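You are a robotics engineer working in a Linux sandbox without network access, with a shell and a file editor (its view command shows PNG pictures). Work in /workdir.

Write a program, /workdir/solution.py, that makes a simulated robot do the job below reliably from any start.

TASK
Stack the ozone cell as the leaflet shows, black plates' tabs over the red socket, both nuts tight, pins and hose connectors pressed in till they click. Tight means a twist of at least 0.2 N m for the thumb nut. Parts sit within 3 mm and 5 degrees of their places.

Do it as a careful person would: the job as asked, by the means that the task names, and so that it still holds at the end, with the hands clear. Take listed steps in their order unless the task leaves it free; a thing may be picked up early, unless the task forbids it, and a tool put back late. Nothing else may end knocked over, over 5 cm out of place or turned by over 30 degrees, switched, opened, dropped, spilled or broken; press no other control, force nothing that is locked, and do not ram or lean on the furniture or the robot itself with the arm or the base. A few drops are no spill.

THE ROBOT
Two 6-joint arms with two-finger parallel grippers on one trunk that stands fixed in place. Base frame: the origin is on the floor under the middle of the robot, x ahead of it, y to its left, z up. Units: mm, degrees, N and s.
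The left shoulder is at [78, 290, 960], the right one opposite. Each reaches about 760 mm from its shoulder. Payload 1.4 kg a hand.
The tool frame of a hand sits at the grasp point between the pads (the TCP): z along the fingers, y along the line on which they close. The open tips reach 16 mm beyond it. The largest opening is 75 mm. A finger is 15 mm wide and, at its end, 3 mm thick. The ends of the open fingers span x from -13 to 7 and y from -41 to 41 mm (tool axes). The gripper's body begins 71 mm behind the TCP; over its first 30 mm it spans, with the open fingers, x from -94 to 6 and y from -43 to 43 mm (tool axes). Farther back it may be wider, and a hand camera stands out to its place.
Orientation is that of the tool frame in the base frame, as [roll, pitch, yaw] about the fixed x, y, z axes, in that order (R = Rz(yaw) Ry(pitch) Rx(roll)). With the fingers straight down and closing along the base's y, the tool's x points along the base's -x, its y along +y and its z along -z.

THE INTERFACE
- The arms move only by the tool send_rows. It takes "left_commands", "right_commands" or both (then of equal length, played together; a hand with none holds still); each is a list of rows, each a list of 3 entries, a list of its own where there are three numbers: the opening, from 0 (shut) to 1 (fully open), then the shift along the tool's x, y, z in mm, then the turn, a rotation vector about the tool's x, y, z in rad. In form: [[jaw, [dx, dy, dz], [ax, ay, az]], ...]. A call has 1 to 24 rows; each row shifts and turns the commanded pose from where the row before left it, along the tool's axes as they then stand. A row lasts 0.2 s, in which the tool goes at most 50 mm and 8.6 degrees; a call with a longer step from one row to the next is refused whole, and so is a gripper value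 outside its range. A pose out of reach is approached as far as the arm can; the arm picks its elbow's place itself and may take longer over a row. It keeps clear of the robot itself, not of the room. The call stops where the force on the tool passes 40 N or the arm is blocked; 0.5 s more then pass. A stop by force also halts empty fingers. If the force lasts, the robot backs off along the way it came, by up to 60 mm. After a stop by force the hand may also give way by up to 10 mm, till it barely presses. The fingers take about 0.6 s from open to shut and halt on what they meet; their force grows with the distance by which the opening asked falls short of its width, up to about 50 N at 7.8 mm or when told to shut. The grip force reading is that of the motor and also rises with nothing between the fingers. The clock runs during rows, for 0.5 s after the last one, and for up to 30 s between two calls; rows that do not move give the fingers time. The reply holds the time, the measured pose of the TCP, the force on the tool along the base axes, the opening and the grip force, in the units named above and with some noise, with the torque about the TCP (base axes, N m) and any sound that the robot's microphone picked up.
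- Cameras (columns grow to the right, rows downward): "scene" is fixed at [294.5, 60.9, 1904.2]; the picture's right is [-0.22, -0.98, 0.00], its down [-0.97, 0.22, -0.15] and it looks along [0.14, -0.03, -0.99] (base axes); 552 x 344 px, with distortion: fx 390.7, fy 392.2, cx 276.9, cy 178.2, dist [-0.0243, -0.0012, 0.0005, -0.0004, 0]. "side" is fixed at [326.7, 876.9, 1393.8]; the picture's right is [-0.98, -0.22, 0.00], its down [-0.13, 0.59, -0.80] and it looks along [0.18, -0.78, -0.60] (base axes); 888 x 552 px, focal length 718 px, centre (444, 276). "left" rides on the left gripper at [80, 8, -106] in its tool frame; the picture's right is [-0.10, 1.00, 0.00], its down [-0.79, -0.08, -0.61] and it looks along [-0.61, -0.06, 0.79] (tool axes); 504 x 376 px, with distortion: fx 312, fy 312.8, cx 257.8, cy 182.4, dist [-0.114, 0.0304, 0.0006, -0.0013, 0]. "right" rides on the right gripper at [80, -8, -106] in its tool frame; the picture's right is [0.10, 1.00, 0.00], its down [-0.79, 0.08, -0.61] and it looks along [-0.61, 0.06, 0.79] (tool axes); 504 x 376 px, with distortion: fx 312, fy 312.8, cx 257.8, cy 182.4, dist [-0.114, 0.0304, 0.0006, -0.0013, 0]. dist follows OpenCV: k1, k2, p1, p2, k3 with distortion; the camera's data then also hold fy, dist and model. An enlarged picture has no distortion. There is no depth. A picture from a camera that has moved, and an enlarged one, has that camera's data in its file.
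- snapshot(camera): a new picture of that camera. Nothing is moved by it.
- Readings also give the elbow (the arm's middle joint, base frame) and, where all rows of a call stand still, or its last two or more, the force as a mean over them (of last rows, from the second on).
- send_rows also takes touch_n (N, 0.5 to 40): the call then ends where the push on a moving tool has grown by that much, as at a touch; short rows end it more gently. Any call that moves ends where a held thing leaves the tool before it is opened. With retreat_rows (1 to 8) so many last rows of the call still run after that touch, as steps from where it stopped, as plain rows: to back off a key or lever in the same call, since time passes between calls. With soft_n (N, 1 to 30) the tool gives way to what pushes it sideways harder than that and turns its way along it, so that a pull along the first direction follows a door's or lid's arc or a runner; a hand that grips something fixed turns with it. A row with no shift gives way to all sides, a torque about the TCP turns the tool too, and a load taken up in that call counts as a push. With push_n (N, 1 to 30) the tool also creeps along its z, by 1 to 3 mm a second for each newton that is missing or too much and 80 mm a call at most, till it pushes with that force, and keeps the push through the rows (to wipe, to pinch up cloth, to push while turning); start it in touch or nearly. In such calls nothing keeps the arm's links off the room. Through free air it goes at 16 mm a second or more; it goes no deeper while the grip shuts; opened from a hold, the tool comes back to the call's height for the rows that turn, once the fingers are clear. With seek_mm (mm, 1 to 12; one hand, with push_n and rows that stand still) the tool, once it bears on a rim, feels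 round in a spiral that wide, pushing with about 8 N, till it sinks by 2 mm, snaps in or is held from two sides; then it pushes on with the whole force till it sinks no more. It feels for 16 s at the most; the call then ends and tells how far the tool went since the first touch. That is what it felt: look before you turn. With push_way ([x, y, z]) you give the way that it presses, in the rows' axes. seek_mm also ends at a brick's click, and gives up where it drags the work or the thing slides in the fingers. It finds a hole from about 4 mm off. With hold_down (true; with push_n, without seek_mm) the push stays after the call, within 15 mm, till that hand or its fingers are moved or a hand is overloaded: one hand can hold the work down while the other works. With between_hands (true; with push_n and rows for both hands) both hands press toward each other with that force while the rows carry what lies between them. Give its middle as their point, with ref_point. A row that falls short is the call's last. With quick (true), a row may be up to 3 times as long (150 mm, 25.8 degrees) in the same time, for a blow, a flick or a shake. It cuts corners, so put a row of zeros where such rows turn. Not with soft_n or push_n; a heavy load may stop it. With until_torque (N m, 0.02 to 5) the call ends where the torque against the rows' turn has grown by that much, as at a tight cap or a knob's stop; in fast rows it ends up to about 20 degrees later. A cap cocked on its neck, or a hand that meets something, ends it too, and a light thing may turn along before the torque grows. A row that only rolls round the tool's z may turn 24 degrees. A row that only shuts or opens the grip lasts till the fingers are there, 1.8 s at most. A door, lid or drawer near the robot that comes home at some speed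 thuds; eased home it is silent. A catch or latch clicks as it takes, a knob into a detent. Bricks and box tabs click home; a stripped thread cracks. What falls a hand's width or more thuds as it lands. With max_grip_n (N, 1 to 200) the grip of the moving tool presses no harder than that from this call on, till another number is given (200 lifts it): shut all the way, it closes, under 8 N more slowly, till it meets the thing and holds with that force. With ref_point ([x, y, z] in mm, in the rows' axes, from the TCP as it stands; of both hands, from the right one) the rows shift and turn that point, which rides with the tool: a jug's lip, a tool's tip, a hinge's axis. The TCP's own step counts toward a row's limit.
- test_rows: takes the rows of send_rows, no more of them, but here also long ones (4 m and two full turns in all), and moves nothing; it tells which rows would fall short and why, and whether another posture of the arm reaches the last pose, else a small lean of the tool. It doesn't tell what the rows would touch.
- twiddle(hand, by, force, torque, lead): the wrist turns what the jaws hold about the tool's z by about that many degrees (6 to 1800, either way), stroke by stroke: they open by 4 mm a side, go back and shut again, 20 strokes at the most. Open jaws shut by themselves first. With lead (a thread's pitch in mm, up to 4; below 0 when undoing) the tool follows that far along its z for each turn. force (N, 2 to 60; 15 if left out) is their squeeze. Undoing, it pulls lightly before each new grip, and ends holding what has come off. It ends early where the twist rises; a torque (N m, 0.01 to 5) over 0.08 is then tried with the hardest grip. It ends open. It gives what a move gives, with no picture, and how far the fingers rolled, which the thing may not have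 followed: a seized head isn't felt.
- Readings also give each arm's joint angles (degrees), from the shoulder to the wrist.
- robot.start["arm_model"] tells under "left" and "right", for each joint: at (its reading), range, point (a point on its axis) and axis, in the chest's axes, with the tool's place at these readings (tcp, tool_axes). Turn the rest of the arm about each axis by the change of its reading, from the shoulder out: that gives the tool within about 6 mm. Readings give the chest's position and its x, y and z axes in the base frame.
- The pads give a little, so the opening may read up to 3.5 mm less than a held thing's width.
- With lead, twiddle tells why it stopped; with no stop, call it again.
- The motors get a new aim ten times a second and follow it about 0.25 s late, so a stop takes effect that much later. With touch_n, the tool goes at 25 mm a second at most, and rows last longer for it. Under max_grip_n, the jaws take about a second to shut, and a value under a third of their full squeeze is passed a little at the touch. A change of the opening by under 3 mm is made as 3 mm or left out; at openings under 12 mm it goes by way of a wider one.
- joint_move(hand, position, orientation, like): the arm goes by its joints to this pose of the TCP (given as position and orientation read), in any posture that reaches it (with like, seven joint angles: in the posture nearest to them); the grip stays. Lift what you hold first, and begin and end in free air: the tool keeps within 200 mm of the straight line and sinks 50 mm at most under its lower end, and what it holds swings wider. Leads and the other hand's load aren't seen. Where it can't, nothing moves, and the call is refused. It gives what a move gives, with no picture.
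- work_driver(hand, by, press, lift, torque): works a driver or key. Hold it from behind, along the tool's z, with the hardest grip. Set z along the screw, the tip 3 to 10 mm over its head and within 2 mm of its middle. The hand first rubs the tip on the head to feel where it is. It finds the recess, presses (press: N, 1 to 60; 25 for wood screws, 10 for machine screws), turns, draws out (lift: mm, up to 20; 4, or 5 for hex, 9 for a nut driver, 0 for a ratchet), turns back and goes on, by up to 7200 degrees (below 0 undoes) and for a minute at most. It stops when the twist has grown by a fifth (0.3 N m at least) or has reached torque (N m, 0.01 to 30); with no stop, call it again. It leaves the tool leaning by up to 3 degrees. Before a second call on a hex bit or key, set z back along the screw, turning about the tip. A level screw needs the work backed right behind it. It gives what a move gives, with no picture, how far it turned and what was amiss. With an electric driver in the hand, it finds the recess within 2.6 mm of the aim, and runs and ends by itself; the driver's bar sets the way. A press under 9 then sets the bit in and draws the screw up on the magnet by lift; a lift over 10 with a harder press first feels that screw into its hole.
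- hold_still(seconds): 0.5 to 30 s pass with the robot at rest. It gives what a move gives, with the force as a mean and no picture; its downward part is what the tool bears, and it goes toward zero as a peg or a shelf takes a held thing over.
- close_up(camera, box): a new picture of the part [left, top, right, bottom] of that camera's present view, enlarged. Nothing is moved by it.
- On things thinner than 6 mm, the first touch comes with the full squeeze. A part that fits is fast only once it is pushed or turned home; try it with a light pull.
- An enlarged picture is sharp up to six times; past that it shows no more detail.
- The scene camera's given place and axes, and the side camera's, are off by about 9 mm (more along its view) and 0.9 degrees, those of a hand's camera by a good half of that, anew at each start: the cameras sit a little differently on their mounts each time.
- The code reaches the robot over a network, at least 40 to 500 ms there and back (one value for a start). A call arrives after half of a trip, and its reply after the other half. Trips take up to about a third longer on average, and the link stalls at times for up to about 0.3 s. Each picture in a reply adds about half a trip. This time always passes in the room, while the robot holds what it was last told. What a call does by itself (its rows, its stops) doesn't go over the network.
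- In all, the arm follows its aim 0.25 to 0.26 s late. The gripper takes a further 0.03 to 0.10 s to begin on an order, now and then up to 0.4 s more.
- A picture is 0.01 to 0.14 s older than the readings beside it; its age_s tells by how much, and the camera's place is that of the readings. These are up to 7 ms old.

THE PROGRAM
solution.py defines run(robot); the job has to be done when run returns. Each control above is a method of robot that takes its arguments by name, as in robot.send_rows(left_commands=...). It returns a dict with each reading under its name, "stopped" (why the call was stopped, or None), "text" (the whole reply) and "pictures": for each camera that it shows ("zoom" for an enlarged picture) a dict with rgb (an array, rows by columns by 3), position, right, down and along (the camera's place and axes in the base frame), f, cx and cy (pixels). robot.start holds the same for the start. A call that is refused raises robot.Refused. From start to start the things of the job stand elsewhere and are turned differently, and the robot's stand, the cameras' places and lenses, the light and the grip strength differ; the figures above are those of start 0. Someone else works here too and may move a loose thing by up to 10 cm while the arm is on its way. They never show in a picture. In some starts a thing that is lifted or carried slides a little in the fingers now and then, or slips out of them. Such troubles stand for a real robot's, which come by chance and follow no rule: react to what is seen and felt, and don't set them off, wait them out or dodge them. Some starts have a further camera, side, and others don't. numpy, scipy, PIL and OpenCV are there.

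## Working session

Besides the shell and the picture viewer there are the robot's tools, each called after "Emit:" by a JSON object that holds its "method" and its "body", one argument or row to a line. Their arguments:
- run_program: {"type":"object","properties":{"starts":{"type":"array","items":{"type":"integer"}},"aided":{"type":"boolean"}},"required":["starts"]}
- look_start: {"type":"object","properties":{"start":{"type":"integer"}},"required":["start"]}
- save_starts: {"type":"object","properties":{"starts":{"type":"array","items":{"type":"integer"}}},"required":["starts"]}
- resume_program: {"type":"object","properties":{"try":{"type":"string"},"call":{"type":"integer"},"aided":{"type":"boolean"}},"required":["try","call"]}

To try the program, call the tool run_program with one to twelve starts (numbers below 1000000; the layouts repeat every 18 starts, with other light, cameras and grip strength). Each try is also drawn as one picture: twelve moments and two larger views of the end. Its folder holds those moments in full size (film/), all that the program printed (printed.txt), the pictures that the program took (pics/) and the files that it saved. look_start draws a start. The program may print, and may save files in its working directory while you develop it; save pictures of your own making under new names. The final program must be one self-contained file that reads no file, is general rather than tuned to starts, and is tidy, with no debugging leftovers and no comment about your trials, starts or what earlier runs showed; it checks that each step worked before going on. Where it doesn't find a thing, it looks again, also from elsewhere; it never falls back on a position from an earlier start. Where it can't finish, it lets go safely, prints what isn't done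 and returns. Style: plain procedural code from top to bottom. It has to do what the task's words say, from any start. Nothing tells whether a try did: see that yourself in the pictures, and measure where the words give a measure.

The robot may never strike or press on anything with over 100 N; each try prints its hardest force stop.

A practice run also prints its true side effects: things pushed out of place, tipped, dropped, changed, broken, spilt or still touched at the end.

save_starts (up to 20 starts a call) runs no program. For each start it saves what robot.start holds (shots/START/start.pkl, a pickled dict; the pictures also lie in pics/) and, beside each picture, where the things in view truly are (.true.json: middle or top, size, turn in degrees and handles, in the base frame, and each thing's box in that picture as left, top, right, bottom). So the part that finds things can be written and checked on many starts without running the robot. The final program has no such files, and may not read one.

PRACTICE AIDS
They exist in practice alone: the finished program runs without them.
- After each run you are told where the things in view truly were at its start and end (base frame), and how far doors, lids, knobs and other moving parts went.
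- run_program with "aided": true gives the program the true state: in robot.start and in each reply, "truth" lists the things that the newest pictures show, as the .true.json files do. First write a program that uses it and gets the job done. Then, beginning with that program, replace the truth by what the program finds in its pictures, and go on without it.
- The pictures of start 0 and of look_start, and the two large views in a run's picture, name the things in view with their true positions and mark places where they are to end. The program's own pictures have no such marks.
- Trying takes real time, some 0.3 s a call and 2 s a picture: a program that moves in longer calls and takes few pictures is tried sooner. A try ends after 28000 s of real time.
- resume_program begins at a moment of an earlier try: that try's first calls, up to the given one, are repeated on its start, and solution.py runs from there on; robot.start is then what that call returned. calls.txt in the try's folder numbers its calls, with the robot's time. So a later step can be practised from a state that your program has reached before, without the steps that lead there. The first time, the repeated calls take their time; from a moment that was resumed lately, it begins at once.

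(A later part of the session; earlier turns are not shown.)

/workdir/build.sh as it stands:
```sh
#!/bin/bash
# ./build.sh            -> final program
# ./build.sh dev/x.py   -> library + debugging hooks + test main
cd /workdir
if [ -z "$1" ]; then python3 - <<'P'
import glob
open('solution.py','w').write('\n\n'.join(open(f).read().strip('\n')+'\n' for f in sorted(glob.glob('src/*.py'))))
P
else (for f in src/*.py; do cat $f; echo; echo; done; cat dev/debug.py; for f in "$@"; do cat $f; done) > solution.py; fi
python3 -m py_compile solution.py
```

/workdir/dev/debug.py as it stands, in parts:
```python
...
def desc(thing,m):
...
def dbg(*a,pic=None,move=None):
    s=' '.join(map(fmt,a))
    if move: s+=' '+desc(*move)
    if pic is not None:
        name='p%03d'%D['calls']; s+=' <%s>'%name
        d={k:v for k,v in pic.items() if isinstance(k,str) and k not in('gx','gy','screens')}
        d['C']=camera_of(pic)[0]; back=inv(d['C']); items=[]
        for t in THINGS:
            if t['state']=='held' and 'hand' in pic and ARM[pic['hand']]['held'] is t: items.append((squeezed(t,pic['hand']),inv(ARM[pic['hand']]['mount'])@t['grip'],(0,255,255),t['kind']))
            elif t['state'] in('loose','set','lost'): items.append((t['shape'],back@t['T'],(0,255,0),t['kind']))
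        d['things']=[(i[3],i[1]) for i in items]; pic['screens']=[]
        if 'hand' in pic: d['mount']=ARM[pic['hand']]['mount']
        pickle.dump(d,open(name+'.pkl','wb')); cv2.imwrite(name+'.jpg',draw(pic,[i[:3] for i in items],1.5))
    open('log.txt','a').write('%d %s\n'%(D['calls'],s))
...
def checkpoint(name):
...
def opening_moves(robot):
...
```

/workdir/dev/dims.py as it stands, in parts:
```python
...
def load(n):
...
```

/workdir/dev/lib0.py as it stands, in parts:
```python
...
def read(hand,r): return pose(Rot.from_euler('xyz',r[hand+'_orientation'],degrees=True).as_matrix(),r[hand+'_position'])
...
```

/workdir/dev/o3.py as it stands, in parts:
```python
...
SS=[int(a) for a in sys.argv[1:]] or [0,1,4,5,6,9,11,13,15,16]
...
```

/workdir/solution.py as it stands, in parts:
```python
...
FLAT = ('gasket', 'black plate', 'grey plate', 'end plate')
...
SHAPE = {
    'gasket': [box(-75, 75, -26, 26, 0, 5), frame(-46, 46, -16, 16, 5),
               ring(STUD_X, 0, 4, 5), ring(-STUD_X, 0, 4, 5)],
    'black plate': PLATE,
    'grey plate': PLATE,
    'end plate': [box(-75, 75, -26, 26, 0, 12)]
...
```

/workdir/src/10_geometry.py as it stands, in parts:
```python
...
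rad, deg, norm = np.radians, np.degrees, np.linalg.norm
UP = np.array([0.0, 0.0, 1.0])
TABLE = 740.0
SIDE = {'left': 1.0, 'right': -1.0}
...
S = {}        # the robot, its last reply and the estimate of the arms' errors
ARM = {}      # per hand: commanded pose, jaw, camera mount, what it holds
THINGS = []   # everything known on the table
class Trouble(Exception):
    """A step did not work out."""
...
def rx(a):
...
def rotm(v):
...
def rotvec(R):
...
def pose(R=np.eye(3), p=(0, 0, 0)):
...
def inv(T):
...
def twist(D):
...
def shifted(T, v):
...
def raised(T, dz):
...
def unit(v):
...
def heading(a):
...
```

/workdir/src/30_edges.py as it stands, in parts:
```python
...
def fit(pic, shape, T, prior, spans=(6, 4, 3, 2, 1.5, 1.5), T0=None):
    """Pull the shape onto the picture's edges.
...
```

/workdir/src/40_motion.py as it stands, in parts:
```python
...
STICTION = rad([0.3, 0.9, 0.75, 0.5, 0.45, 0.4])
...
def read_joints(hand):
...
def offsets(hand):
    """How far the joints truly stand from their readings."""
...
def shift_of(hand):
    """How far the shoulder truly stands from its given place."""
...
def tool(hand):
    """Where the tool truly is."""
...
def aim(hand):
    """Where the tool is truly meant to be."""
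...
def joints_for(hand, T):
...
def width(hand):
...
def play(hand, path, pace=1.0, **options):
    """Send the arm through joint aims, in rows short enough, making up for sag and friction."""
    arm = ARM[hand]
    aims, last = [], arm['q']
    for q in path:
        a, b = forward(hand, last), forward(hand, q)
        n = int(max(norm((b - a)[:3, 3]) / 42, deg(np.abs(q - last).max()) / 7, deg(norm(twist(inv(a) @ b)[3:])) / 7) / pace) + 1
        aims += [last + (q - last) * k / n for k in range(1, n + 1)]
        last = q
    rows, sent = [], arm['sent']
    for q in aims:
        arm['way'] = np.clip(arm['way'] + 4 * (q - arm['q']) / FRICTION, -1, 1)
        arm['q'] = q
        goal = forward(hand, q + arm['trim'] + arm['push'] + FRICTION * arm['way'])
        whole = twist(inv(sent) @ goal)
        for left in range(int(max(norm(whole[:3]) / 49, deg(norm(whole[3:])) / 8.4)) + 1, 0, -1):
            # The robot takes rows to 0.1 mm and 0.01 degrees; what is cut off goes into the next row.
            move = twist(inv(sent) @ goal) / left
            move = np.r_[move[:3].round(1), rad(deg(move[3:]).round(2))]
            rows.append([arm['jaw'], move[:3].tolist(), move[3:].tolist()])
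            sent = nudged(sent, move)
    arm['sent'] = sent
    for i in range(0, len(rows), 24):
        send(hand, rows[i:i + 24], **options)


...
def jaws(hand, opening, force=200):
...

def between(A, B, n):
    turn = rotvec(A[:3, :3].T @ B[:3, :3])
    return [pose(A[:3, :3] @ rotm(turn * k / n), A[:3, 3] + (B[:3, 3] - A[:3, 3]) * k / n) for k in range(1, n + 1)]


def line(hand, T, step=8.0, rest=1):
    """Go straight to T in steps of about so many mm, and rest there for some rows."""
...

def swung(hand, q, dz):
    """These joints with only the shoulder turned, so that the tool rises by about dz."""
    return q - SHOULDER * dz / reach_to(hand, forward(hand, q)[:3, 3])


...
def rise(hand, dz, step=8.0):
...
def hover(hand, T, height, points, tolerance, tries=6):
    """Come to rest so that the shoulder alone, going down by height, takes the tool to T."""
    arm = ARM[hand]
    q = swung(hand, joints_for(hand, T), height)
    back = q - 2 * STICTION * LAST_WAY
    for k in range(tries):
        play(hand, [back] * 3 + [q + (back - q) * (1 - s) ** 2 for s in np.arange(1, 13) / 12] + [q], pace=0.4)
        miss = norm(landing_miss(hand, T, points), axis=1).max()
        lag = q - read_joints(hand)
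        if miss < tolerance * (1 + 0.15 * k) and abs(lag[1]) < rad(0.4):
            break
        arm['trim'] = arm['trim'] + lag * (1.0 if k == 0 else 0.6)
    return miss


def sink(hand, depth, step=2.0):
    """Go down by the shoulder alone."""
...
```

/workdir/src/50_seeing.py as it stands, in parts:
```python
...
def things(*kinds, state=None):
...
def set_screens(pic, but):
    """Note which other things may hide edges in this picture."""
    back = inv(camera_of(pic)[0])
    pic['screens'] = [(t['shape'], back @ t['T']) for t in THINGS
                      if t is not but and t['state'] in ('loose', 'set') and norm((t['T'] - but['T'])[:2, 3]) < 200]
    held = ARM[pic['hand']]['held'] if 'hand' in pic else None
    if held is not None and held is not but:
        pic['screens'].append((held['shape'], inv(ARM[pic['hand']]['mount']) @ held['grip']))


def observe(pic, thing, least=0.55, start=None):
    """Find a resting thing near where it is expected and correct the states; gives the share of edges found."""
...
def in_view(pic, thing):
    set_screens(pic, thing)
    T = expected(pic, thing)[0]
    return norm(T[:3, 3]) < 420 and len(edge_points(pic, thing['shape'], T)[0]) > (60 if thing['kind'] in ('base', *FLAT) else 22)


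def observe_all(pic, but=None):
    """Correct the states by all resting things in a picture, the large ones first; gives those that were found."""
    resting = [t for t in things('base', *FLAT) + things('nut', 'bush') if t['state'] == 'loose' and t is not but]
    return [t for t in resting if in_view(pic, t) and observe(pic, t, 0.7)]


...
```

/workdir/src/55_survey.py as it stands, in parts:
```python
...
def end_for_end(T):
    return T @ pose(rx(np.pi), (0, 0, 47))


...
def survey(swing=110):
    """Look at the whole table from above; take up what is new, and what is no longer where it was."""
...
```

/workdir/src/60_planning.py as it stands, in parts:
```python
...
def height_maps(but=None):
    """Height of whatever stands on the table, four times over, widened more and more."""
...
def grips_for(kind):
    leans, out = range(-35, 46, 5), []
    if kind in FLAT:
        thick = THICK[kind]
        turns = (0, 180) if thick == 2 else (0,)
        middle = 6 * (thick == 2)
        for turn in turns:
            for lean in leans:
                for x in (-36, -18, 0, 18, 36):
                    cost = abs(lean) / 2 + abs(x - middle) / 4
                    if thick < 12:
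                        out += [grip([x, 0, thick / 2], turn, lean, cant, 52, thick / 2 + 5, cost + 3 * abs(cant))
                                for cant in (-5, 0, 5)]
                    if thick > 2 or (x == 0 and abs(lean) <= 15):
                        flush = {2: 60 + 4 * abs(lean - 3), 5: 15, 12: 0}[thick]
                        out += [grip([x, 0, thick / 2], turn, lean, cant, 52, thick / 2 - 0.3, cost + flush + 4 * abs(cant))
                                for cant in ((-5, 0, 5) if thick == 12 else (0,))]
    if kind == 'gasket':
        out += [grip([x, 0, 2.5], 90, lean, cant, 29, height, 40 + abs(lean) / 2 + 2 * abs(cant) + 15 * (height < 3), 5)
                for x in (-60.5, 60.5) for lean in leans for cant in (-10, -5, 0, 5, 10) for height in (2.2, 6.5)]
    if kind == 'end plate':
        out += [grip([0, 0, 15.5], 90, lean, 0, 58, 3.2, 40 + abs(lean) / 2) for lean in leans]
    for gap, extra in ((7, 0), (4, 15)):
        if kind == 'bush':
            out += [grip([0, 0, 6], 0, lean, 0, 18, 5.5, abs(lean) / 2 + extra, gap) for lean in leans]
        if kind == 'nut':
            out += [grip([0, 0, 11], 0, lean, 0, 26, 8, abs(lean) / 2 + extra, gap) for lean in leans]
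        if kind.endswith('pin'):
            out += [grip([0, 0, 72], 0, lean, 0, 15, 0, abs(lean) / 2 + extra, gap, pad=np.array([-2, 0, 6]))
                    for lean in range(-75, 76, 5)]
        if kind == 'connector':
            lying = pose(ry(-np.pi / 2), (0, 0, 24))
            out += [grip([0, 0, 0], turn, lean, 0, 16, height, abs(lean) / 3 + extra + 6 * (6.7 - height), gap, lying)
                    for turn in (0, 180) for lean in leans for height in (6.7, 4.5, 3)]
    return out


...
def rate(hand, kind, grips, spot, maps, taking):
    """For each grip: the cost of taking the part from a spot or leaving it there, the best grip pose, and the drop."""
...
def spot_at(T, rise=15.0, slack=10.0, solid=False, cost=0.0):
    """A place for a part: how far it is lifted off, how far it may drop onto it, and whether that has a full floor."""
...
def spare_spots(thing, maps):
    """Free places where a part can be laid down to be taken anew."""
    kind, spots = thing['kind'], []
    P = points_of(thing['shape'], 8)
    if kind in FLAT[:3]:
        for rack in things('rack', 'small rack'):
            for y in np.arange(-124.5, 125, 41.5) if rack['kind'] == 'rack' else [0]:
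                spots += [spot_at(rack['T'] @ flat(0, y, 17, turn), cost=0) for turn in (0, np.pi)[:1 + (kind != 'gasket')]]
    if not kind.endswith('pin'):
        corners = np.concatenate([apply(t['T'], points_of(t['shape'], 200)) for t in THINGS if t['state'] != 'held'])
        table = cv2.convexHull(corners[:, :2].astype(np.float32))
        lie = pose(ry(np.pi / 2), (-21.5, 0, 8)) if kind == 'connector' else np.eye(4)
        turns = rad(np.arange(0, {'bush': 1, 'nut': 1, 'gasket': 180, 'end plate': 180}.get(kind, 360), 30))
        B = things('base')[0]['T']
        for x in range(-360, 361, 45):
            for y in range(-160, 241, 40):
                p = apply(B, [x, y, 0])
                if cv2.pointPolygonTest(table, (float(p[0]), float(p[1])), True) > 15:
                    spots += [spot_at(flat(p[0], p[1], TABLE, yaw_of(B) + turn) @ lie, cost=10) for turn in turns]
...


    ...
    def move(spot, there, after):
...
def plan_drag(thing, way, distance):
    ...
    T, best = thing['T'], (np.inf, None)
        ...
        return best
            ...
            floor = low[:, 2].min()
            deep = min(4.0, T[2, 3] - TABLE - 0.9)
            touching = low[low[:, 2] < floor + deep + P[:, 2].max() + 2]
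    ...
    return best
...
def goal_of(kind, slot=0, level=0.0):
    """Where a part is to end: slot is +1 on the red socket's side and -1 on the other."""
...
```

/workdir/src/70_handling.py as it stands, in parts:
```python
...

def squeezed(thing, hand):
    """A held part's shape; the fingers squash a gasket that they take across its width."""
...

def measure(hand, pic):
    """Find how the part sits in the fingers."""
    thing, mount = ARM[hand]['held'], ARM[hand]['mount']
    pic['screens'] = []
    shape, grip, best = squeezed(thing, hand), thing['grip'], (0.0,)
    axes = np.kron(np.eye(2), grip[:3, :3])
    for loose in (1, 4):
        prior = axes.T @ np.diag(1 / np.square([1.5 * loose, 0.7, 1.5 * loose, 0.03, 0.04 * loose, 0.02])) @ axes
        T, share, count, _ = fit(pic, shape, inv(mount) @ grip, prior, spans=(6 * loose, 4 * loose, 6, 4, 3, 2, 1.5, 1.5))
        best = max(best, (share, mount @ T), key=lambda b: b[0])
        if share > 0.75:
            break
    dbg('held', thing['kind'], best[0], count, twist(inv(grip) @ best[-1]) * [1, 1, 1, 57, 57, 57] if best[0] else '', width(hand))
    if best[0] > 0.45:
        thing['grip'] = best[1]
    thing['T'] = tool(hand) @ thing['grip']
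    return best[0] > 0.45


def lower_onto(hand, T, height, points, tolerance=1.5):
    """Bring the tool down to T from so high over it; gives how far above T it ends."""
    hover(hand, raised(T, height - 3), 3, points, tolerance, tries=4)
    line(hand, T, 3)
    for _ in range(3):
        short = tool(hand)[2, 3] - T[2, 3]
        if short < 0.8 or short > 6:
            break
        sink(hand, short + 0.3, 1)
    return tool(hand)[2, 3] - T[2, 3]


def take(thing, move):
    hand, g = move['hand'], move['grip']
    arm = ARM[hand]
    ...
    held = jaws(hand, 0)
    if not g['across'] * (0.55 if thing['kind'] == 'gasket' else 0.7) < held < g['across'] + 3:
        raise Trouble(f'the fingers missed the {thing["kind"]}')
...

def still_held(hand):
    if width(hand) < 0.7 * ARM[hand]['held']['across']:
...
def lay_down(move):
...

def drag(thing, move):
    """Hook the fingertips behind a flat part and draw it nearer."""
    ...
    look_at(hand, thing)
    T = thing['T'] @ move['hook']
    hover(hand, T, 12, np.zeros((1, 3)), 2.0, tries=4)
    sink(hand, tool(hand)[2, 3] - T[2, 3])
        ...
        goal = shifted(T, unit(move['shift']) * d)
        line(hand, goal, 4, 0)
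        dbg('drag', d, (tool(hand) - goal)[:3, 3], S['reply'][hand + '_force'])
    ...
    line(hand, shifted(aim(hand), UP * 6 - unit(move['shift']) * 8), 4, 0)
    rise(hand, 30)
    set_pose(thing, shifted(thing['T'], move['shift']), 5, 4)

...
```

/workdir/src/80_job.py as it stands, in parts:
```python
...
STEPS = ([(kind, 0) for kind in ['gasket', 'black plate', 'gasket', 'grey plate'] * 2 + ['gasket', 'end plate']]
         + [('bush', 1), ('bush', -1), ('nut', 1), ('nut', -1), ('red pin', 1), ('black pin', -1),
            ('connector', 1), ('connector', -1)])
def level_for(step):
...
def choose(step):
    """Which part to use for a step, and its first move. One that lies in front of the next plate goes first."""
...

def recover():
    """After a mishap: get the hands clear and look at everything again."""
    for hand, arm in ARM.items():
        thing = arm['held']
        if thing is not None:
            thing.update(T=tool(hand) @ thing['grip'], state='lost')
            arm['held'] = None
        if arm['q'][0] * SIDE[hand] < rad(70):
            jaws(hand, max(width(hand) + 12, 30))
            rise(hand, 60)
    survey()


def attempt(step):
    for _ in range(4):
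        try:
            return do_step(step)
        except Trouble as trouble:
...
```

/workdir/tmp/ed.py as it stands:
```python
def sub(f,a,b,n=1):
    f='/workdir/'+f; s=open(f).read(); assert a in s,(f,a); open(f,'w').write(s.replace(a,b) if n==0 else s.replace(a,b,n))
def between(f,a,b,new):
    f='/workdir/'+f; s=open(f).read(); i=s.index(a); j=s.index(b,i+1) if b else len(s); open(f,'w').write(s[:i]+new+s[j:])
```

```bash
cd /workdir && python3 - <<'E'
import sys; sys.path.insert(0,'tmp')
from ed import *
f='src/40_motion.py'
between(f,"def between(A, B, n):","def swung(",'''def line(hand, T, step=8.0):
    """Go straight to T in steps of about so many mm, slowing down at the end."""
    A = aim(hand)
    way, turn = (T - A)[:3, 3], rotvec(A[:3, :3].T @ T[:3, :3])
    n = int(max(norm(way) / step, deg(norm(turn)) / 5)) + 1
    speeds = np.r_[np.ones(n), 0.7, 0.45, 0.25, 0.1, 0]
    play(hand, [joints_for(hand, pose(A[:3, :3] @ rotm(turn * s), A[:3, 3] + way * s))
                for s in np.cumsum(speeds) / speeds.sum()])


def retrim(hand, share=1.0):
    """Aim further by what the joints now fall short."""
    arm = ARM[hand]
    arm['trim'] = np.clip(arm['trim'] + share * (arm['q'] - read_joints(hand)), -2 * STICTION, 2 * STICTION)


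''')
sub(f,"""        lag = q - read_joints(hand)
        if miss < tolerance * (1 + 0.15 * k) and abs(lag[1]) < rad(0.4):
            break
        arm['trim'] = arm['trim'] + lag * (1.0 if k == 0 else 0.6)
""","""        if miss < tolerance * (1 + 0.15 * k) and abs((q - read_joints(hand))[1]) < rad(0.5):
            break
        retrim(hand, 0.9 if k == 0 else 0.6)
""")
sub(f,"""    arm = ARM[hand]
    q = swung(hand, joints_for(hand, T), height)""","""    q = swung(hand, joints_for(hand, T), height)""")

f='src/50_seeing.py'
sub(f,"> (60 if thing['kind'] in ('base', *FLAT) else 22)","> (60 if thing['kind'] in FLAT else 22)")
sub(f,"""    resting = [t for t in things('base', *FLAT) + things('nut', 'bush') if t['state'] == 'loose' and t is not but]
    return [t for t in resting if in_view(pic, t) and observe(pic, t, 0.7)]""","""    top = sorted(things(*FLAT, state='set'), key=lambda t: t['T'][2, 3])[-2:]
    resting = things(*FLAT, state='loose') + top + things('base') + things('nut', 'bush', state='loose')
    return [t for t in resting if t is not but and in_view(pic, t) and observe(pic, t, 0.7)]""")

f='src/60_planning.py'
between(f,"    if kind == 'gasket':\n        out +=","    if kind == 'end plate':","""    if kind == 'gasket':
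        out += [grip([x, y, 2.5], 0, lean, cant, 10, height, abs(lean) / 2 + abs(x) / 4 + 3 * abs(cant) + 15 * (height < 3))
                for x in (-24, -12, 0, 12, 24) for y in (-21, 21) for lean in leans for cant in (-5, 0, 5)
                for height in (2.2, 6.5)]
""")
between(f,"    if kind in FLAT:\n        thick","    if kind == 'gasket':","""    if kind in FLAT[1:3]:
        out += [grip([x, 0, 1], turn, lean, cant, 52, 6, abs(lean) / 2 + abs(x - 6) / 4 + 3 * abs(cant))
                for turn in (0, 180) for lean in leans for x in (-36, -18, 0, 18, 36) for cant in (-5, 0, 5)]
        out += [grip([0, 0, 1], turn, lean, 0, 52, 0.7, 60 + 4 * abs(lean - 3)) for turn in (0, 180) for lean in range(-15, 16, 5)]
""")
sub(f,"""        out += [grip([0, 0, 15.5], 90""","""        out += [grip([x, 0, 6], 0, lean, cant, 52, 5.7, abs(lean) / 2 + abs(x) / 4 + 4 * abs(cant))
                for lean in leans for x in (-36, -18, 0, 18, 36) for cant in (-5, 0, 5)]
        out += [grip([0, 0, 15.5], 90""")
sub(f,"deep = min(4.0, T[2, 3] - TABLE - 0.9)","deep = min(6.0, T[2, 3] - TABLE - 0.9)")
sub(f,"""    if not kind.endswith('pin'):
        corners""","""    if kind.endswith('pin'):
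        return [spot_at(thing['home'], 40)]
    else:
        corners""")

f='src/70_handling.py'
between(f,"def squeezed(","def take(",'''def measure(hand, pic):
    """Find how the part sits in the fingers; True where it shows there."""
    thing, mount = ARM[hand]['held'], ARM[hand]['mount']
    pic['screens'] = []
    grip, best = thing['grip'], (0.0,)
    axes = np.kron(np.eye(2), grip[:3, :3])
    prior = axes.T @ np.diag(1 / np.square([3, 0.7, 3, 0.03, 0.1, 0.02])) @ axes
    for dx, dz in [(0, 0)] + [heading(a)[:2] * r for r in (3, 7) for a in np.arange(6) * np.pi / 3]:
        start = inv(mount) @ shifted(grip, [dx, 0, dz])
        T, share, count, _ = fit(pic, thing['shape'], start, prior, spans=(9, 6, 4, 3, 2, 1.5, 1.5), T0=inv(mount) @ grip)
        best = max(best, (share, mount @ T), key=lambda b: b[0])
        if share > min(0.9, thing['share'] - 0.04):
            break
    dbg('held', thing['kind'], best[0], count, twist(inv(grip) @ best[-1]) * [1, 1, 1, 57, 57, 57] if best[0] else '', width(hand))
    if best[0] > 0.45:
        thing.update(share=best[0], grip=best[1])
    thing['T'] = tool(hand) @ thing['grip']
    return best[0] > 0.45


def lower_onto(hand, T, height, points, tolerance=1.5):
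    """Bring the tool down to T from so high over it; gives how far above T it ends."""
    hover(hand, raised(T, height - 3), 3, points, tolerance, tries=4)
    line(hand, T, 3)
    for _ in range(3):
        short = tool(hand)[2, 3] - T[2, 3]
        if short < 0.8 or short > 6:
            break
        sink(hand, short + 0.3, 1)
    return tool(hand)[2, 3] - T[2, 3]


''')
between(f,"    if not g['across'] * (0.55","def still_held(",'''    if not 0.6 * g['across'] < held < g['across'] + 3:
        raise Trouble(f'the fingers missed the {thing["kind"]}')
    grip[1, 3] = inv(g['G'])[1, 3]
    thing.update(grip=grip, state='held', across=held, share=1.0, home=thing['T'], move=move)
    arm['held'] = thing
    rise(hand, 12, 3)
    rise(hand, 35 if thing['kind'].endswith('pin') else 20)
    still_held(hand)


''')
between(f,"        line(hand, goal, 4, 0)","    rise(hand, 30)\n    set_pose","""        line(hand, goal, 4)
        dbg('drag', d, (tool(hand) - goal)[:3, 3], S['reply'][hand + '_force'])
        retrim(hand, 0.7)
    line(hand, shifted(aim(hand), UP * 6 - unit(move['shift']) * 8), 4)
    ARM[hand]['trim'] = np.zeros(6)
""")
sub(f,"    T = thing['T'] @ move['hook']\n","    T = raised(thing['T'] @ move['hook'], -1.5)\n")
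sub(f,"def drag(thing, move):",'''def put_aside(hand):
    """Lay what a hand holds on the nearest free place."""
    thing = ARM[hand]['held']
    maps, g = height_maps(thing), dict(thing['move']['grip'], G=inv(thing['grip']))
    moves = []
    for spot in spare_spots(thing, maps):
        cost, turned, drop = (v[0] for v in rate(hand, thing['kind'], [g], spot, maps, False))
        moves.append((cost + spot['cost'] + norm((spot['T'] - thing['home'])[:3, 3]) / 10,
                      {'hand': hand, 'grip': g, 'spot': spot, 'turned': turned, 'drop': drop}))
    lay_down(min(moves, key=lambda m: m[0])[1])


def drag(thing, move):''')
f='src/80_job.py'
between(f,"def recover():","def attempt(",'''def recover():
    """After a mishap: put down what is still held, get the hands clear and look at everything again."""
    for hand, arm in ARM.items():
        thing = arm['held']
        if thing is not None and width(hand) < 0.7 * thing['across']:
            thing.update(T=tool(hand) @ thing['grip'], state='lost')
            arm['held'] = None
        if arm['q'][0] * SIDE[hand] < rad(70):
            if arm['held'] is None:
                jaws(hand, width(hand) + 12)
            rise(hand, 60)
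        if arm['held'] is not None:
            put_aside(hand)
    survey()


''')
sub('dev/debug.py',"squeezed(t,pic['hand'])","t['shape']")
sub('src/55_survey.py',"pose(rx(np.pi), (0, 0, 47))","pose(rx(np.pi), (0, 0, 47.5))")
E
cat > dev/m1.py <<'E'
@guarded
def run(robot):
    opening_moves(robot)
    for h in SIDE: dbg(h,deg(offsets(h)),shift_of(h),ARM[h]['mount'][:3,3])
    for step in range(12):
        attempt(step); checkpoint(str(step))
E
./build.sh dev/m1.py; cat dev/o6.py dev/o7.py
```

```text
exec(open('/workdir/dev/o3.py').read().split("if __name__")[0])
np.set_printoptions(precision=0,suppress=True,linewidth=200)
def park(h,s): pass
def world(s):
    global overhead_tiles
    tiles=load_survey(s); overhead_tiles=lambda:tiles
    for h in SIDE: ARM[h]={'slot':new_slot(np.r_[FIXED_SD,DRIFT_SD]),'held':None}
    survey()
    # bring onto the truth
    tr=[np.array(t['centre']) for t in truth(s) if t['name']=='cell gasket']
    A=np.array([t['T'][:3,3] for t in things('gasket')]); Bp=np.array([min(tr,key=lambda c:norm(c-a)) for a in A])
    M=cv2.estimateAffinePartial2D(A[:,:2].copy(),Bp[:,:2].copy(),method=cv2.LMEDS)[0]; a=np.arctan2(M[1,0],M[0,0])
    for t in THINGS:
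        t['T']=pose(rz(a)@t['T'][:3,:3],np.r_[M@np.r_[t['T'][:2,3],1],t['T'][2,3]])
    pickle.dump((dict(S),THINGS,ARM),open(f'tmp/w{s}.pkl','wb'))
if __name__=='__main__':
  for s in SS:
    t0=time.time(); world(s); c=collections.Counter(t['kind'] for t in THINGS)
    er=[]
    for t in truth(s):
        k={'spacer bush':'bush','thumb nut':'nut','hose connector':'connector','red terminal pin':'red pin','end plate':'end plate'}.get(t['name'])
        if k=='connector': er.append('yaw%d'%t['yaw'])
        if k and things(k): er.append('%s %.0f'%(k[:3],min(norm((middle_of(k,u['T'])-t['centre'])[:2]) for u in things(k))))
    print(s,'%.0fs'%(time.time()-t0),{k:c[k] for k,n in dict(NEEDED,**FURNITURE).items() if c[k]!=n},*er,[(middle_of('connector',u['T']),round(deg(np.arctan2(*u['T'][1::-1,2])))) for u in things('connector')],S['easel'][:,1].max().round())
    m=height_maps()[0]; cv2.imwrite(f'tmp/h{s:02d}.png',((m-730)*3).clip(0,255).astype(np.uint8)[600:100:-1,1100:130:-1])
exec(open('/workdir/dev/o6.py').read().split("if __name__=='__main__':\n  for s in SS:\n    t0")[0])
def loadw(s):
    a,b,c=pickle.load(open(f'tmp/w{s}.pkl','rb')); S.clear(); S.update(a); THINGS[:]=b; ARM.update(c)
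def do(kind,goal,nxt=None):
    out=[]
    for n in range(5):
        c=[(best_move(t,goal),t) for t in (things(kind,state='loose') if n==0 else [t])]
        if not c: return kind+' MISSING'
        (cost,m),t=min(c,key=lambda c:c[0][0]+min([120]+[norm((c[1]['T']-u['T'])[:2,3]) for u in things(nxt,state='loose')]))
        if n==0: out.append('%s(%d,%d)%.0f'%(kind[:3],*t['T'][:2,3],cost))
        if np.isinf(cost): t['T']=goal['T']; t['state']='set'; return ' '.join(out)+' FAIL'
        out.append(desc(t,m))
        t['T']=shifted(t['T'],m['shift']) if 'hook' in m else m['spot']['T']
        if m.get('final'): t['state']='set'; return ' '.join(out)
    return ' '.join(out)+' LOOP'
ORDER=['gasket','black plate','gasket','grey plate']*2+['gasket','end plate']
if __name__=='__main__':
  for s in SS:
    loadw(s); t0=time.time(); level=BED_Z; R=[]
    for k,nxt in zip(ORDER,ORDER[1:]+[None]):
        R.append(do(k,goal_of(k,0,level),nxt)); level+={'gasket':5,'end plate':12}.get(k,2)
    for k,sl in [('bush',1),('bush',-1),('nut',1),('nut',-1),('red pin',1),('black pin',-1),('connector',1),('connector',-1)]:
        R.append(do(k,goal_of(k,sl,level)))
    print('==',s,'%.0fs'%(time.time()-t0),' | '.join(R))
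```

```bash
cd /workdir && sed -i 's/np.r_\[FIXED_SD,DRIFT_SD\]/np.r_[FIXED_SD,DRIFT_SD,6,6,6]/' dev/o6.py && timeout 500 python3 dev/o6.py 0 6 9 13 2>&1 | cut -c1-200 && timeout 300 python3 dev/o7.py 0 9 2>&1 | cut -c1-1500
```

```text
0 7s {} end 1 bus 0 bus 1 nut 0 yaw-147 con 2 red 2 nut 0 [(array([ 363., -432.,  748.]), -45), (array([ 452., -285.,  748.]), 0)] -235.0
6 7s {} end 0 bus 0 bus 1 nut 1 yaw-51 con 1 red 2 nut 1 [(array([ 701., -332.,  748.]), -46), (array([ 403., -476.,  748.]), 89)] -205.0
9 7s {} end 1 bus 1 bus 1 nut 1 yaw147 con 1 red 6 nut 0 [(array([ 382., -455.,  748.]), 147), (array([ 682., -204.,  748.]), 117)] -215.0
13 7s {} end 1 bus 1 bus 1 nut 1 yaw-107 con 4 red 3 nut 2 [(array([579., -94., 748.]), -14), (array([ 492., -348.,  748.]), 63)] -225.0
== 0 12s gas(526,369)13 l[w10 25/0>25/0 d4] | bla(609,371)77 l-drag83(l30,o66) l[w52 -15/0>-15/0 d5] | gas(443,368)13 l[w10 25/0>25/0 d4] | gre(693,371)139 l-drag124(l40,o0) l[w52 -20/0>-20/0 d4] | gas(400,-180)15 l[w10 30/0>30/0 d4] | bla(648,-180)inf FAIL | gas(482,-179)42 l[w10 45/5>45/5 d5] | gre(565,-180)97 r[w52 -5/0>-5/0 d0]@399,-178,757 l[w52 40/0>40/0 d6] | gas(717,21)inf FAIL | end(666,190)76 l[w58 35/0>35/0 d0] | bus(379,376)8 l[w18 -15/0>-15/0 d0] | bus(481,-62)15 l[w18 30/0>30/0 d0] | nut(412,32)8 l[w26 -15/0>-15/0 d0] | nut(439,-18)15 l[w26 30/0>30/0 d0] | red(470,-355)69 r[w15 65/0>65/0 d0] | bla(514,-329)18 r[w15 35/0>35/0 d0] | con(429,-285)35 r[w16 -10/0>80/0 d0] | con(347,-415)inf FAIL
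== 9 14s gas(438,319)8 l[w10 15/0>15/0 d4] | bla(521,313)12 l[w52 20/0>20/0 d5] | gas(466,-248)15 r[w10 30/0>30/0 d4] | gre(548,-251)33 r[w52 35/0>35/0 d6] | gas(356,325)8 l[w10 15/0>15/0 d4] | bla(631,-251)101 r-drag42(l34,o66) r[w52 30/-5>30/-5 d10] | gas(382,-248)15 r[w10 30/0>30/0 d4] | gre(604,307)70 l[w52 30/-5>30/-5 d10] | gas(650,-49)inf FAIL | end(613,125)84 l[w58 25/0>25/0 d0] | bus(411,144)0 l[w18 0/0>0/0 d0] | bus(407,-93)10 r[w18 20/0>20/0 d0] | nut(335,135)0 l[w26 0/0>0/0 d0] | nut(375,49)10 r[w26 20/0>20/0 d0] | red(495,-404)44 r[w15 55/0>55/0 d0] | bla(541,-395)7 r[w15 -10/0>-10/0 d0] | con(401,-467)101 r[w16 0/0>0/0 d0]@470,-159,748 r[w16 -15/0>75/0 d0] | con(692,-224)inf FAIL
```

```bash
cd /workdir && python3 - <<'E'
import sys; sys.path.insert(0,'tmp')
from ed import *
f='src/60_planning.py'
sub(f,"""                for height in (2.2, 6.5)]
""","""                for height in (2.2, 6.5)]
        out += [grip([x, 0, 2.5], 90, lean, cant, 29, height, 40 + abs(lean) / 2 + 2 * abs(cant) + 15 * (height < 3), 5)
                for x in (-60.5, 60.5) for lean in leans for cant in (-10, -5, 0, 5, 10) for height in (2.2, 6.5)]
""")
E
cat > dev/o7.py <<'E'
exec(open('/workdir/dev/o6.py').read().split("if __name__=='__main__':\n  for s in SS:\n    t0")[0])
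def loadw(s):
    a,b,c=pickle.load(open(f'/workdir/tmp/w{s}.pkl','rb')); S.clear(); S.update(a); THINGS[:]=b; ARM.update(c)
    for t in THINGS: t['shape']=SHAPE[t['kind']]; t['home']=t['T']
def do(step):
    out=[]; kind,slot=STEPS[step]
    for n in range(5):
        try: t,m=choose(step)
        except Trouble:
            t=things(kind,state='loose')[0]; out.append('%s(%d,%d) FAIL'%(kind[:3],*t['T'][:2,3])); t.update(T=goal_of(kind,slot,level_for(step))['T'],state='set'); return ' '.join(out)
        S['in work']=t
        if n==0 or t is not last: out.append('%s(%d,%d)'%(t['kind'][:3],*t['T'][:2,3]))
        last=t
        out.append(desc(t,m))
        t['T']=shifted(t['T'],m['shift']) if 'hook' in m else m['spot']['T']
        if m.get('final'): t['state']='set'; return ' '.join(out)
    return ' '.join(out)+' LOOP'
if __name__=='__main__':
  for s in SS:
    loadw(s); t0=time.time(); R=[do(k) for k in range(len(STEPS))]
    print('==',s,'%.0fs'%(time.time()-t0),' | '.join(R))
E
timeout 300 python3 dev/o7.py 0 9 6 13 2>&1 | cut -c1-1500; ./build.sh dev/m1.py
```

```text
== 0 12s gas(526,369) l[w10 25/0>25/0 d4] | bla(609,371) l-drag83(l30,o66) l[w52 -15/0>-15/0 d5] | gas(482,-179) l[w10 40/5>40/5 d5] | gre(565,-180) r[w52 -5/0>-5/0 d0]@482,-178,757 l[w52 45/0>45/0 d6] | gas(443,368) l[w10 25/0>25/0 d4] | bla(648,-180) r-drag166(l40,o66) l[w52 45/0>45/0 d6] | gas(400,-180) l[w10 30/0>30/0 d4] | gre(693,371) l-drag124(l40,o0) l[w52 -20/0>-20/0 d4] | gas(717,21) FAIL | end(666,190) l[w58 35/0>35/0 d0] | bus(379,376) l[w18 -15/0>-15/0 d0] | bus(481,-62) l[w18 30/0>30/0 d0] | nut(412,32) l[w26 -15/0>-15/0 d0] | nut(439,-18) l[w26 30/0>30/0 d0] | red(470,-355) r[w15 65/0>65/0 d0] | bla(514,-329) r[w15 35/0>35/0 d0] | con(429,-285) r[w16 -10/0>80/0 d0] | con(347,-415) FAIL
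== 9 13s gas(438,319) l[w10 15/0>15/0 d4] | bla(521,313) l[w52 20/0>20/0 d5] | gas(466,-248) r[w10 30/0>30/0 d4] | gre(548,-251) r[w52 35/0>35/0 d6] | gas(356,325) l[w10 15/0>15/0 d4] | bla(631,-251) r-drag42(l34,o66) r[w52 30/-5>30/-5 d10] | gas(382,-248) r[w10 30/0>30/0 d4] | gre(604,307) l[w52 30/-5>30/-5 d10] | gas(650,-49) r[w29 40/0>40/0 d5] | end(613,125) l[w58 25/0>25/0 d0] | bus(411,144) l[w18 0/0>0/0 d0] | bus(407,-93) r[w18 20/0>20/0 d0] | nut(335,135) l[w26 0/0>0/0 d0] | nut(375,49) r[w26 20/0>20/0 d0] | red(495,-404) r[w15 55/0>55/0 d0] | bla(541,-395) r[w15 -10/0>-10/0 d0] | con(401,-467) r[w16 0/0>0/0 d0]@470,-159,748 r[w16 -15/0>75/0 d0] | con(692,-224) FAIL
== 6 17s gas(444,351) l[w10 15/0>15/0 d4] | bla(526,361) l[w52 20/0>20/0 d5] | gas(494,-231) r[w10 30/0>30/0 d4] | gre(575,-247) r[w52 0/0>0/0 d0]@494,-231,757 r[w52 35/0>35/0 d6] | gas(362,343) l[w10 15/0>15/0 d4] | bla(656,-262) r-drag165(l40,o66) r[w52 35/0>35/0 d6] | gas(412,-215) r[w10 30/0>30/0 d4] | gre(609,369) l-drag83(l29,o66) l[w52 20/0>20/0 d5] | gas(631,-28) r[w29 30/5>30/5 d8] | end(623,142) l[w58 25/0>25/0 d0] | bus(365,168) l[w18 0/0>0/0 d0] | bus(442,-108) r[w18 20/0>20/0 d0] | nut(379,-49) l[w26 0/0>0/0 d0] | nut(372,3) r[w26 20/0>20/0 d0] | red(533,-399) r[w15 60/0>60/0 d0] | bla(579,-402) r[w15 20/0>20/0 d0] | con(402,-499) r[w16 -15/0>75/0 d0] | con(685,-315) r[w16 38/15>40/0 d0]@401,-84,748 r[w16 -15/0>75/0 d0]
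== 13 8s gas(427,427) l[w10 5/0>5/0 d4] | bla(509,431) l[w52 0/0>0/0 d5] | gas(443,-123) l[w10 25/0>25/0 d4] | gre(526,-129) r[w52 -5/0>-5/0 d0]@443,-121,757 l[w52 30/0>30/0 d5] | gas(344,424) l[w10 0/0>0/0 d4] | bla(608,-134) r[w52 40/-5>40/-5 d10] | gas(361,-116) l[w10 10/0>10/0 d4] | gre(592,435) l[w52 -10/5>-10/5 d9] | gas(613,60) l[w10 45/5>45/5 d6] | end(653,226) l-drag42(l35,o0) l[w58 25/0>25/0 d0] | bus(485,316) l[w18 0/0>0/0 d0] | bus(447,319) l[w18 0/0>0/0 d0] | nut(381,58) l[w26 0/0>0/0 d0] | nut(680,-24) FAIL | red(521,-277) FAIL | bla(566,-273) r[w15 30/0>30/0 d0] | con(481,-368) r[w16 -15/0>75/0 d0] | con(557,-88) FAIL
```

Emit:
{"method": "run_program", "body": {
  "starts": [9,0,6,13]
}}

```text
start 9: the program ran to its end; ended at 790 s after 315 calls; force stops 0; side effects: none; picture: runs/022_start9/film.png
truly, at the start (base frame, mm): cell gasket middle [356.0, 327.0, 759.0], turned -94.0 degrees; anode plate middle [523.0, 332.0, 758.0], turned -94.0 degrees; cell gasket middle [439.0, 321.0, 759.0], turned -94.0 degrees; cathode plate middle [606.0, 326.0, 758.0], turned -94.0 degrees; cell gasket middle [383.0, -248.0, 759.0], turned -91.0 degrees; anode plate middle [632.0, -234.0, 758.0], turned -91.0 degrees; cell gasket middle [466.0, -249.0, 759.0], turned -91.0 degrees; cathode plate middle [549.0, -233.0, 758.0], turned -91.0 degrees; cell gasket middle [650.0, -49.0, 759.0], turned -95.0 degrees; end plate middle [614.0, 126.0, 749.0], turned -90.0 degrees; spacer bush middle [408.0, -93.0, 745.0], turned 67.0 degrees; spacer bush middle [411.0, 146.0, 745.0], turned 102.0 degrees; thumb nut middle [336.0, 136.0, 748.0], turned -175.0 degrees; hose connector middle [383.0, -454.0, 748.0], turned 147.0 degrees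; red terminal pin middle [494.0, -399.0, 787.0], turned -176.0 degrees; thumb nut middle [376.0, 50.0, 748.0], turned 90.0 degrees
truly, at the end (base frame, mm): cell gasket middle [501.0, 41.0, 784.0], turned 90.0 degrees; anode plate middle [499.0, 57.0, 774.0], turned -90.0 degrees; cell gasket middle [501.0, 40.0, 770.0], turned 90.0 degrees; cathode plate middle [499.0, 22.0, 795.0], turned 90.0 degrees; cell gasket middle [501.0, 41.0, 791.0], turned -90.0 degrees; anode plate middle [500.0, 58.0, 788.0], turned -90.0 degrees; cell gasket middle [500.0, 41.0, 777.0], turned -90.0 degrees; cathode plate middle [500.0, 24.0, 781.0], turned 90.0 degrees; cell gasket middle [500.0, 40.0, 811.0], turned -91.0 degrees; end plate middle [614.0, 126.0, 749.0], turned -90.0 degrees; spacer bush middle [408.0, -93.0, 745.0], turned 67.0 degrees; spacer bush middle [411.0, 146.0, 745.0], turned 102.0 degrees; thumb nut middle [336.0, 136.0, 748.0], turned -175.0 degrees; hose connector middle [383.0, -454.0, 748.0], turned 147.0 degrees; red terminal pin middle [494.0, -399.0, 787.0], turned -176.0 degrees; thumb nut middle [376.0, 50.0, 748.0], turned 90.0 degrees
solution.py:953: RuntimeWarning: divide by zero encountered in log
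  if np.median(np.abs(np.log(sample(image, cells_of(apply(T, rim))[None])[0] / body))) > 0.08:
EXC

start 0: the program ran to its end; ended at 1362 s after 532 calls; force stops 0; side effects: none; picture: runs/022_start0/film.png
truly, at the start (base frame, mm): cell gasket middle [444.0, 368.0, 759.0], turned -89.0 degrees; anode plate middle [610.0, 387.0, 758.0], turned -89.0 degrees; cell gasket middle [527.0, 369.0, 759.0], turned -89.0 degrees; cathode plate middle [693.0, 388.0, 758.0], turned -89.0 degrees; cell gasket middle [400.0, -180.0, 759.0], turned -90.0 degrees; anode plate middle [649.0, -163.0, 758.0], turned -90.0 degrees; cell gasket middle [483.0, -180.0, 759.0], turned -90.0 degrees; cathode plate middle [566.0, -163.0, 758.0], turned -90.0 degrees; cell gasket middle [717.0, 22.0, 759.0], turned -90.0 degrees; end plate middle [667.0, 190.0, 749.0], turned 94.0 degrees; spacer bush middle [481.0, -63.0, 745.0], turned 43.0 degrees; spacer bush middle [380.0, 376.0, 745.0], turned -109.0 degrees; thumb nut middle [440.0, -18.0, 748.0], turned 90.0 degrees; hose connector middle [364.0, -434.0, 748.0], turned -147.0 degrees; red terminal pin middle [471.0, -353.0, 787.0], turned -158.0 degrees; thumb nut middle [413.0, 33.0, 748.0], turned 88.0 degrees
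truly, at the end (base frame, mm): cell gasket middle [551.0, 90.0, 784.0], turned 90.0 degrees; anode plate middle [550.0, 107.0, 774.0], turned -90.0 degrees; cell gasket middle [551.0, 91.0, 770.0], turned 90.0 degrees; cathode plate middle [551.0, 73.0, 795.0], turned 90.0 degrees; cell gasket middle [550.0, 90.0, 791.0], turned -90.0 degrees; anode plate middle [550.0, 108.0, 788.0], turned -90.0 degrees; cell gasket middle [550.0, 89.0, 777.0], turned -90.0 degrees; cathode plate middle [550.0, 74.0, 781.0], turned 90.0 degrees; cell gasket middle [717.0, 22.0, 759.0], turned -90.0 degrees; end plate middle [667.0, 190.0, 749.0], turned 94.0 degrees; spacer bush middle [481.0, -63.0, 745.0], turned 43.0 degrees; spacer bush middle [380.0, 376.0, 745.0], turned -109.0 degrees; thumb nut middle [440.0, -18.0, 748.0], turned 90.0 degrees; hose connector middle [364.0, -434.0, 748.0], turned -147.0 degrees; red terminal pin middle [471.0, -353.0, 787.0], turned -158.0 degrees; thumb nut middle [413.0, 33.0, 748.0], turned 88.0 degrees
EXC

start 6: the program ran to its end; ended at 950 s after 336 calls; force stops 0; side effects: none; picture: runs/022_start6/film.png
truly, at the start (base frame, mm): cell gasket middle [362.0, 343.0, 759.0], turned -84.0 degrees; anode plate middle [525.0, 378.0, 758.0], turned -84.0 degrees; cell gasket middle [444.0, 352.0, 759.0], turned -84.0 degrees; cathode plate middle [608.0, 387.0, 758.0], turned -84.0 degrees; cell gasket middle [412.0, -215.0, 759.0], turned -101.0 degrees; anode plate middle [660.0, -245.0, 758.0], turned -101.0 degrees; cell gasket middle [494.0, -231.0, 759.0], turned -101.0 degrees; cathode plate middle [578.0, -229.0, 758.0], turned -101.0 degrees; cell gasket middle [632.0, -29.0, 759.0],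 turned -95.0 degrees; end plate middle [623.0, 142.0, 749.0], turned -84.0 degrees; spacer bush middle [365.0, 169.0, 745.0], turned 177.0 degrees; spacer bush middle [442.0, -108.0, 745.0], turned 106.0 degrees; thumb nut middle [379.0, -49.0, 748.0], turned 164.0 degrees; hose connector middle [701.0, -331.0, 748.0], turned -51.0 degrees; red terminal pin middle [533.0, -397.0, 787.0], turned 172.0 degrees; thumb nut middle [372.0, 4.0, 748.0], turned 96.0 degrees
truly, at the end (base frame, mm): cell gasket middle [501.0, 40.0, 784.0], turned 90.0 degrees; anode plate middle [499.0, 58.0, 774.0], turned -90.0 degrees; cell gasket middle [501.0, 39.0, 770.0], turned 90.0 degrees; cathode plate middle [499.0, 22.0, 795.0], turned 90.0 degrees; cell gasket middle [500.0, 39.0, 791.0], turned -90.0 degrees; anode plate middle [501.0, 57.0, 788.0], turned -90.0 degrees; cell gasket middle [501.0, 40.0, 777.0], turned -90.0 degrees; cathode plate middle [500.0, 23.0, 781.0], turned 90.0 degrees; cell gasket middle [500.0, 39.0, 798.0], turned -90.0 degrees; end plate middle [500.0, 40.0, 810.0], turned -90.0 degrees; spacer bush middle [500.0, 101.0, 818.0], turned -136.0 degrees; spacer bush middle [500.0, -22.0, 818.0], turned 91.0 degrees; thumb nut middle [379.0, -49.0, 748.0], turned 164.0 degrees; hose connector middle [701.0, -331.0, 748.0], turned -51.0 degrees; red terminal pin middle [533.0, -397.0, 787.0], turned 172.0 degrees; thumb nut middle [372.0, 4.0, 748.0], turned 96.0 degrees

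start 13: the program ran to its end; ended at 586 s after 216 calls; force stops 0; side effects: none; picture: runs/022_start13/film.png
truly, at the start (base frame, mm): cell gasket middle [342.0, 422.0, 759.0], turned -87.0 degrees; anode plate middle [507.0, 448.0, 758.0], turned -87.0 degrees; cell gasket middle [425.0, 427.0, 759.0], turned -87.0 degrees; cathode plate middle [590.0, 452.0, 758.0], turned -87.0 degrees; cell gasket middle [361.0, -117.0, 759.0], turned -94.0 degrees; anode plate middle [611.0, -117.0, 758.0], turned -94.0 degrees; cell gasket middle [444.0, -123.0, 759.0], turned -94.0 degrees; cathode plate middle [528.0, -112.0, 758.0], turned -94.0 degrees; cell gasket middle [613.0, 60.0, 759.0], turned -87.0 degrees; end plate middle [653.0, 227.0, 749.0], turned -90.0 degrees; spacer bush middle [485.0, 316.0, 745.0], turned 99.0 degrees; spacer bush middle [447.0, 318.0, 745.0], turned -123.0 degrees; thumb nut middle [382.0, 58.0, 748.0], turned 173.0 degrees; hose connector middle [576.0, -92.0, 764.0], turned -107.0 degrees; red terminal pin middle [521.0, -275.0, 787.0], turned -180.0 degrees; thumb nut middle [682.0, -24.0, 748.0], turned 95.0 degrees
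truly, at the end (base frame, mm): cell gasket middle [342.0, 422.0, 759.0], turned -87.0 degrees; anode plate middle [478.0, 49.0, 774.0], turned -85.0 degrees; cell gasket middle [480.0, 31.0, 770.0], turned 94.0 degrees; cathode plate middle [590.0, 452.0, 758.0], turned -87.0 degrees; cell gasket middle [360.0, -168.0, 759.0], turned -86.0 degrees; anode plate middle [607.0, -136.0, 758.0], turned -86.0 degrees; cell gasket middle [463.0, -69.0, 772.0], turned -104.0 degrees; cathode plate middle [525.0, -138.0, 758.0], turned -88.0 degrees; cell gasket middle [613.0, 60.0, 759.0], turned -87.0 degrees; end plate middle [653.0, 227.0, 749.0], turned -90.0 degrees; spacer bush middle [485.0, 316.0, 745.0], turned 99.0 degrees; spacer bush middle [447.0, 318.0, 745.0], turned -123.0 degrees; thumb nut middle [382.0, 58.0, 748.0], turned 173.0 degrees; hose connector middle [567.0, -140.0, 763.0], turned 86.0 degrees; red terminal pin middle [521.0, -275.0, 787.0], turned -180.0 degrees; thumb nut middle [682.0, -24.0, 748.0], turned 95.0 degrees
EXC
```

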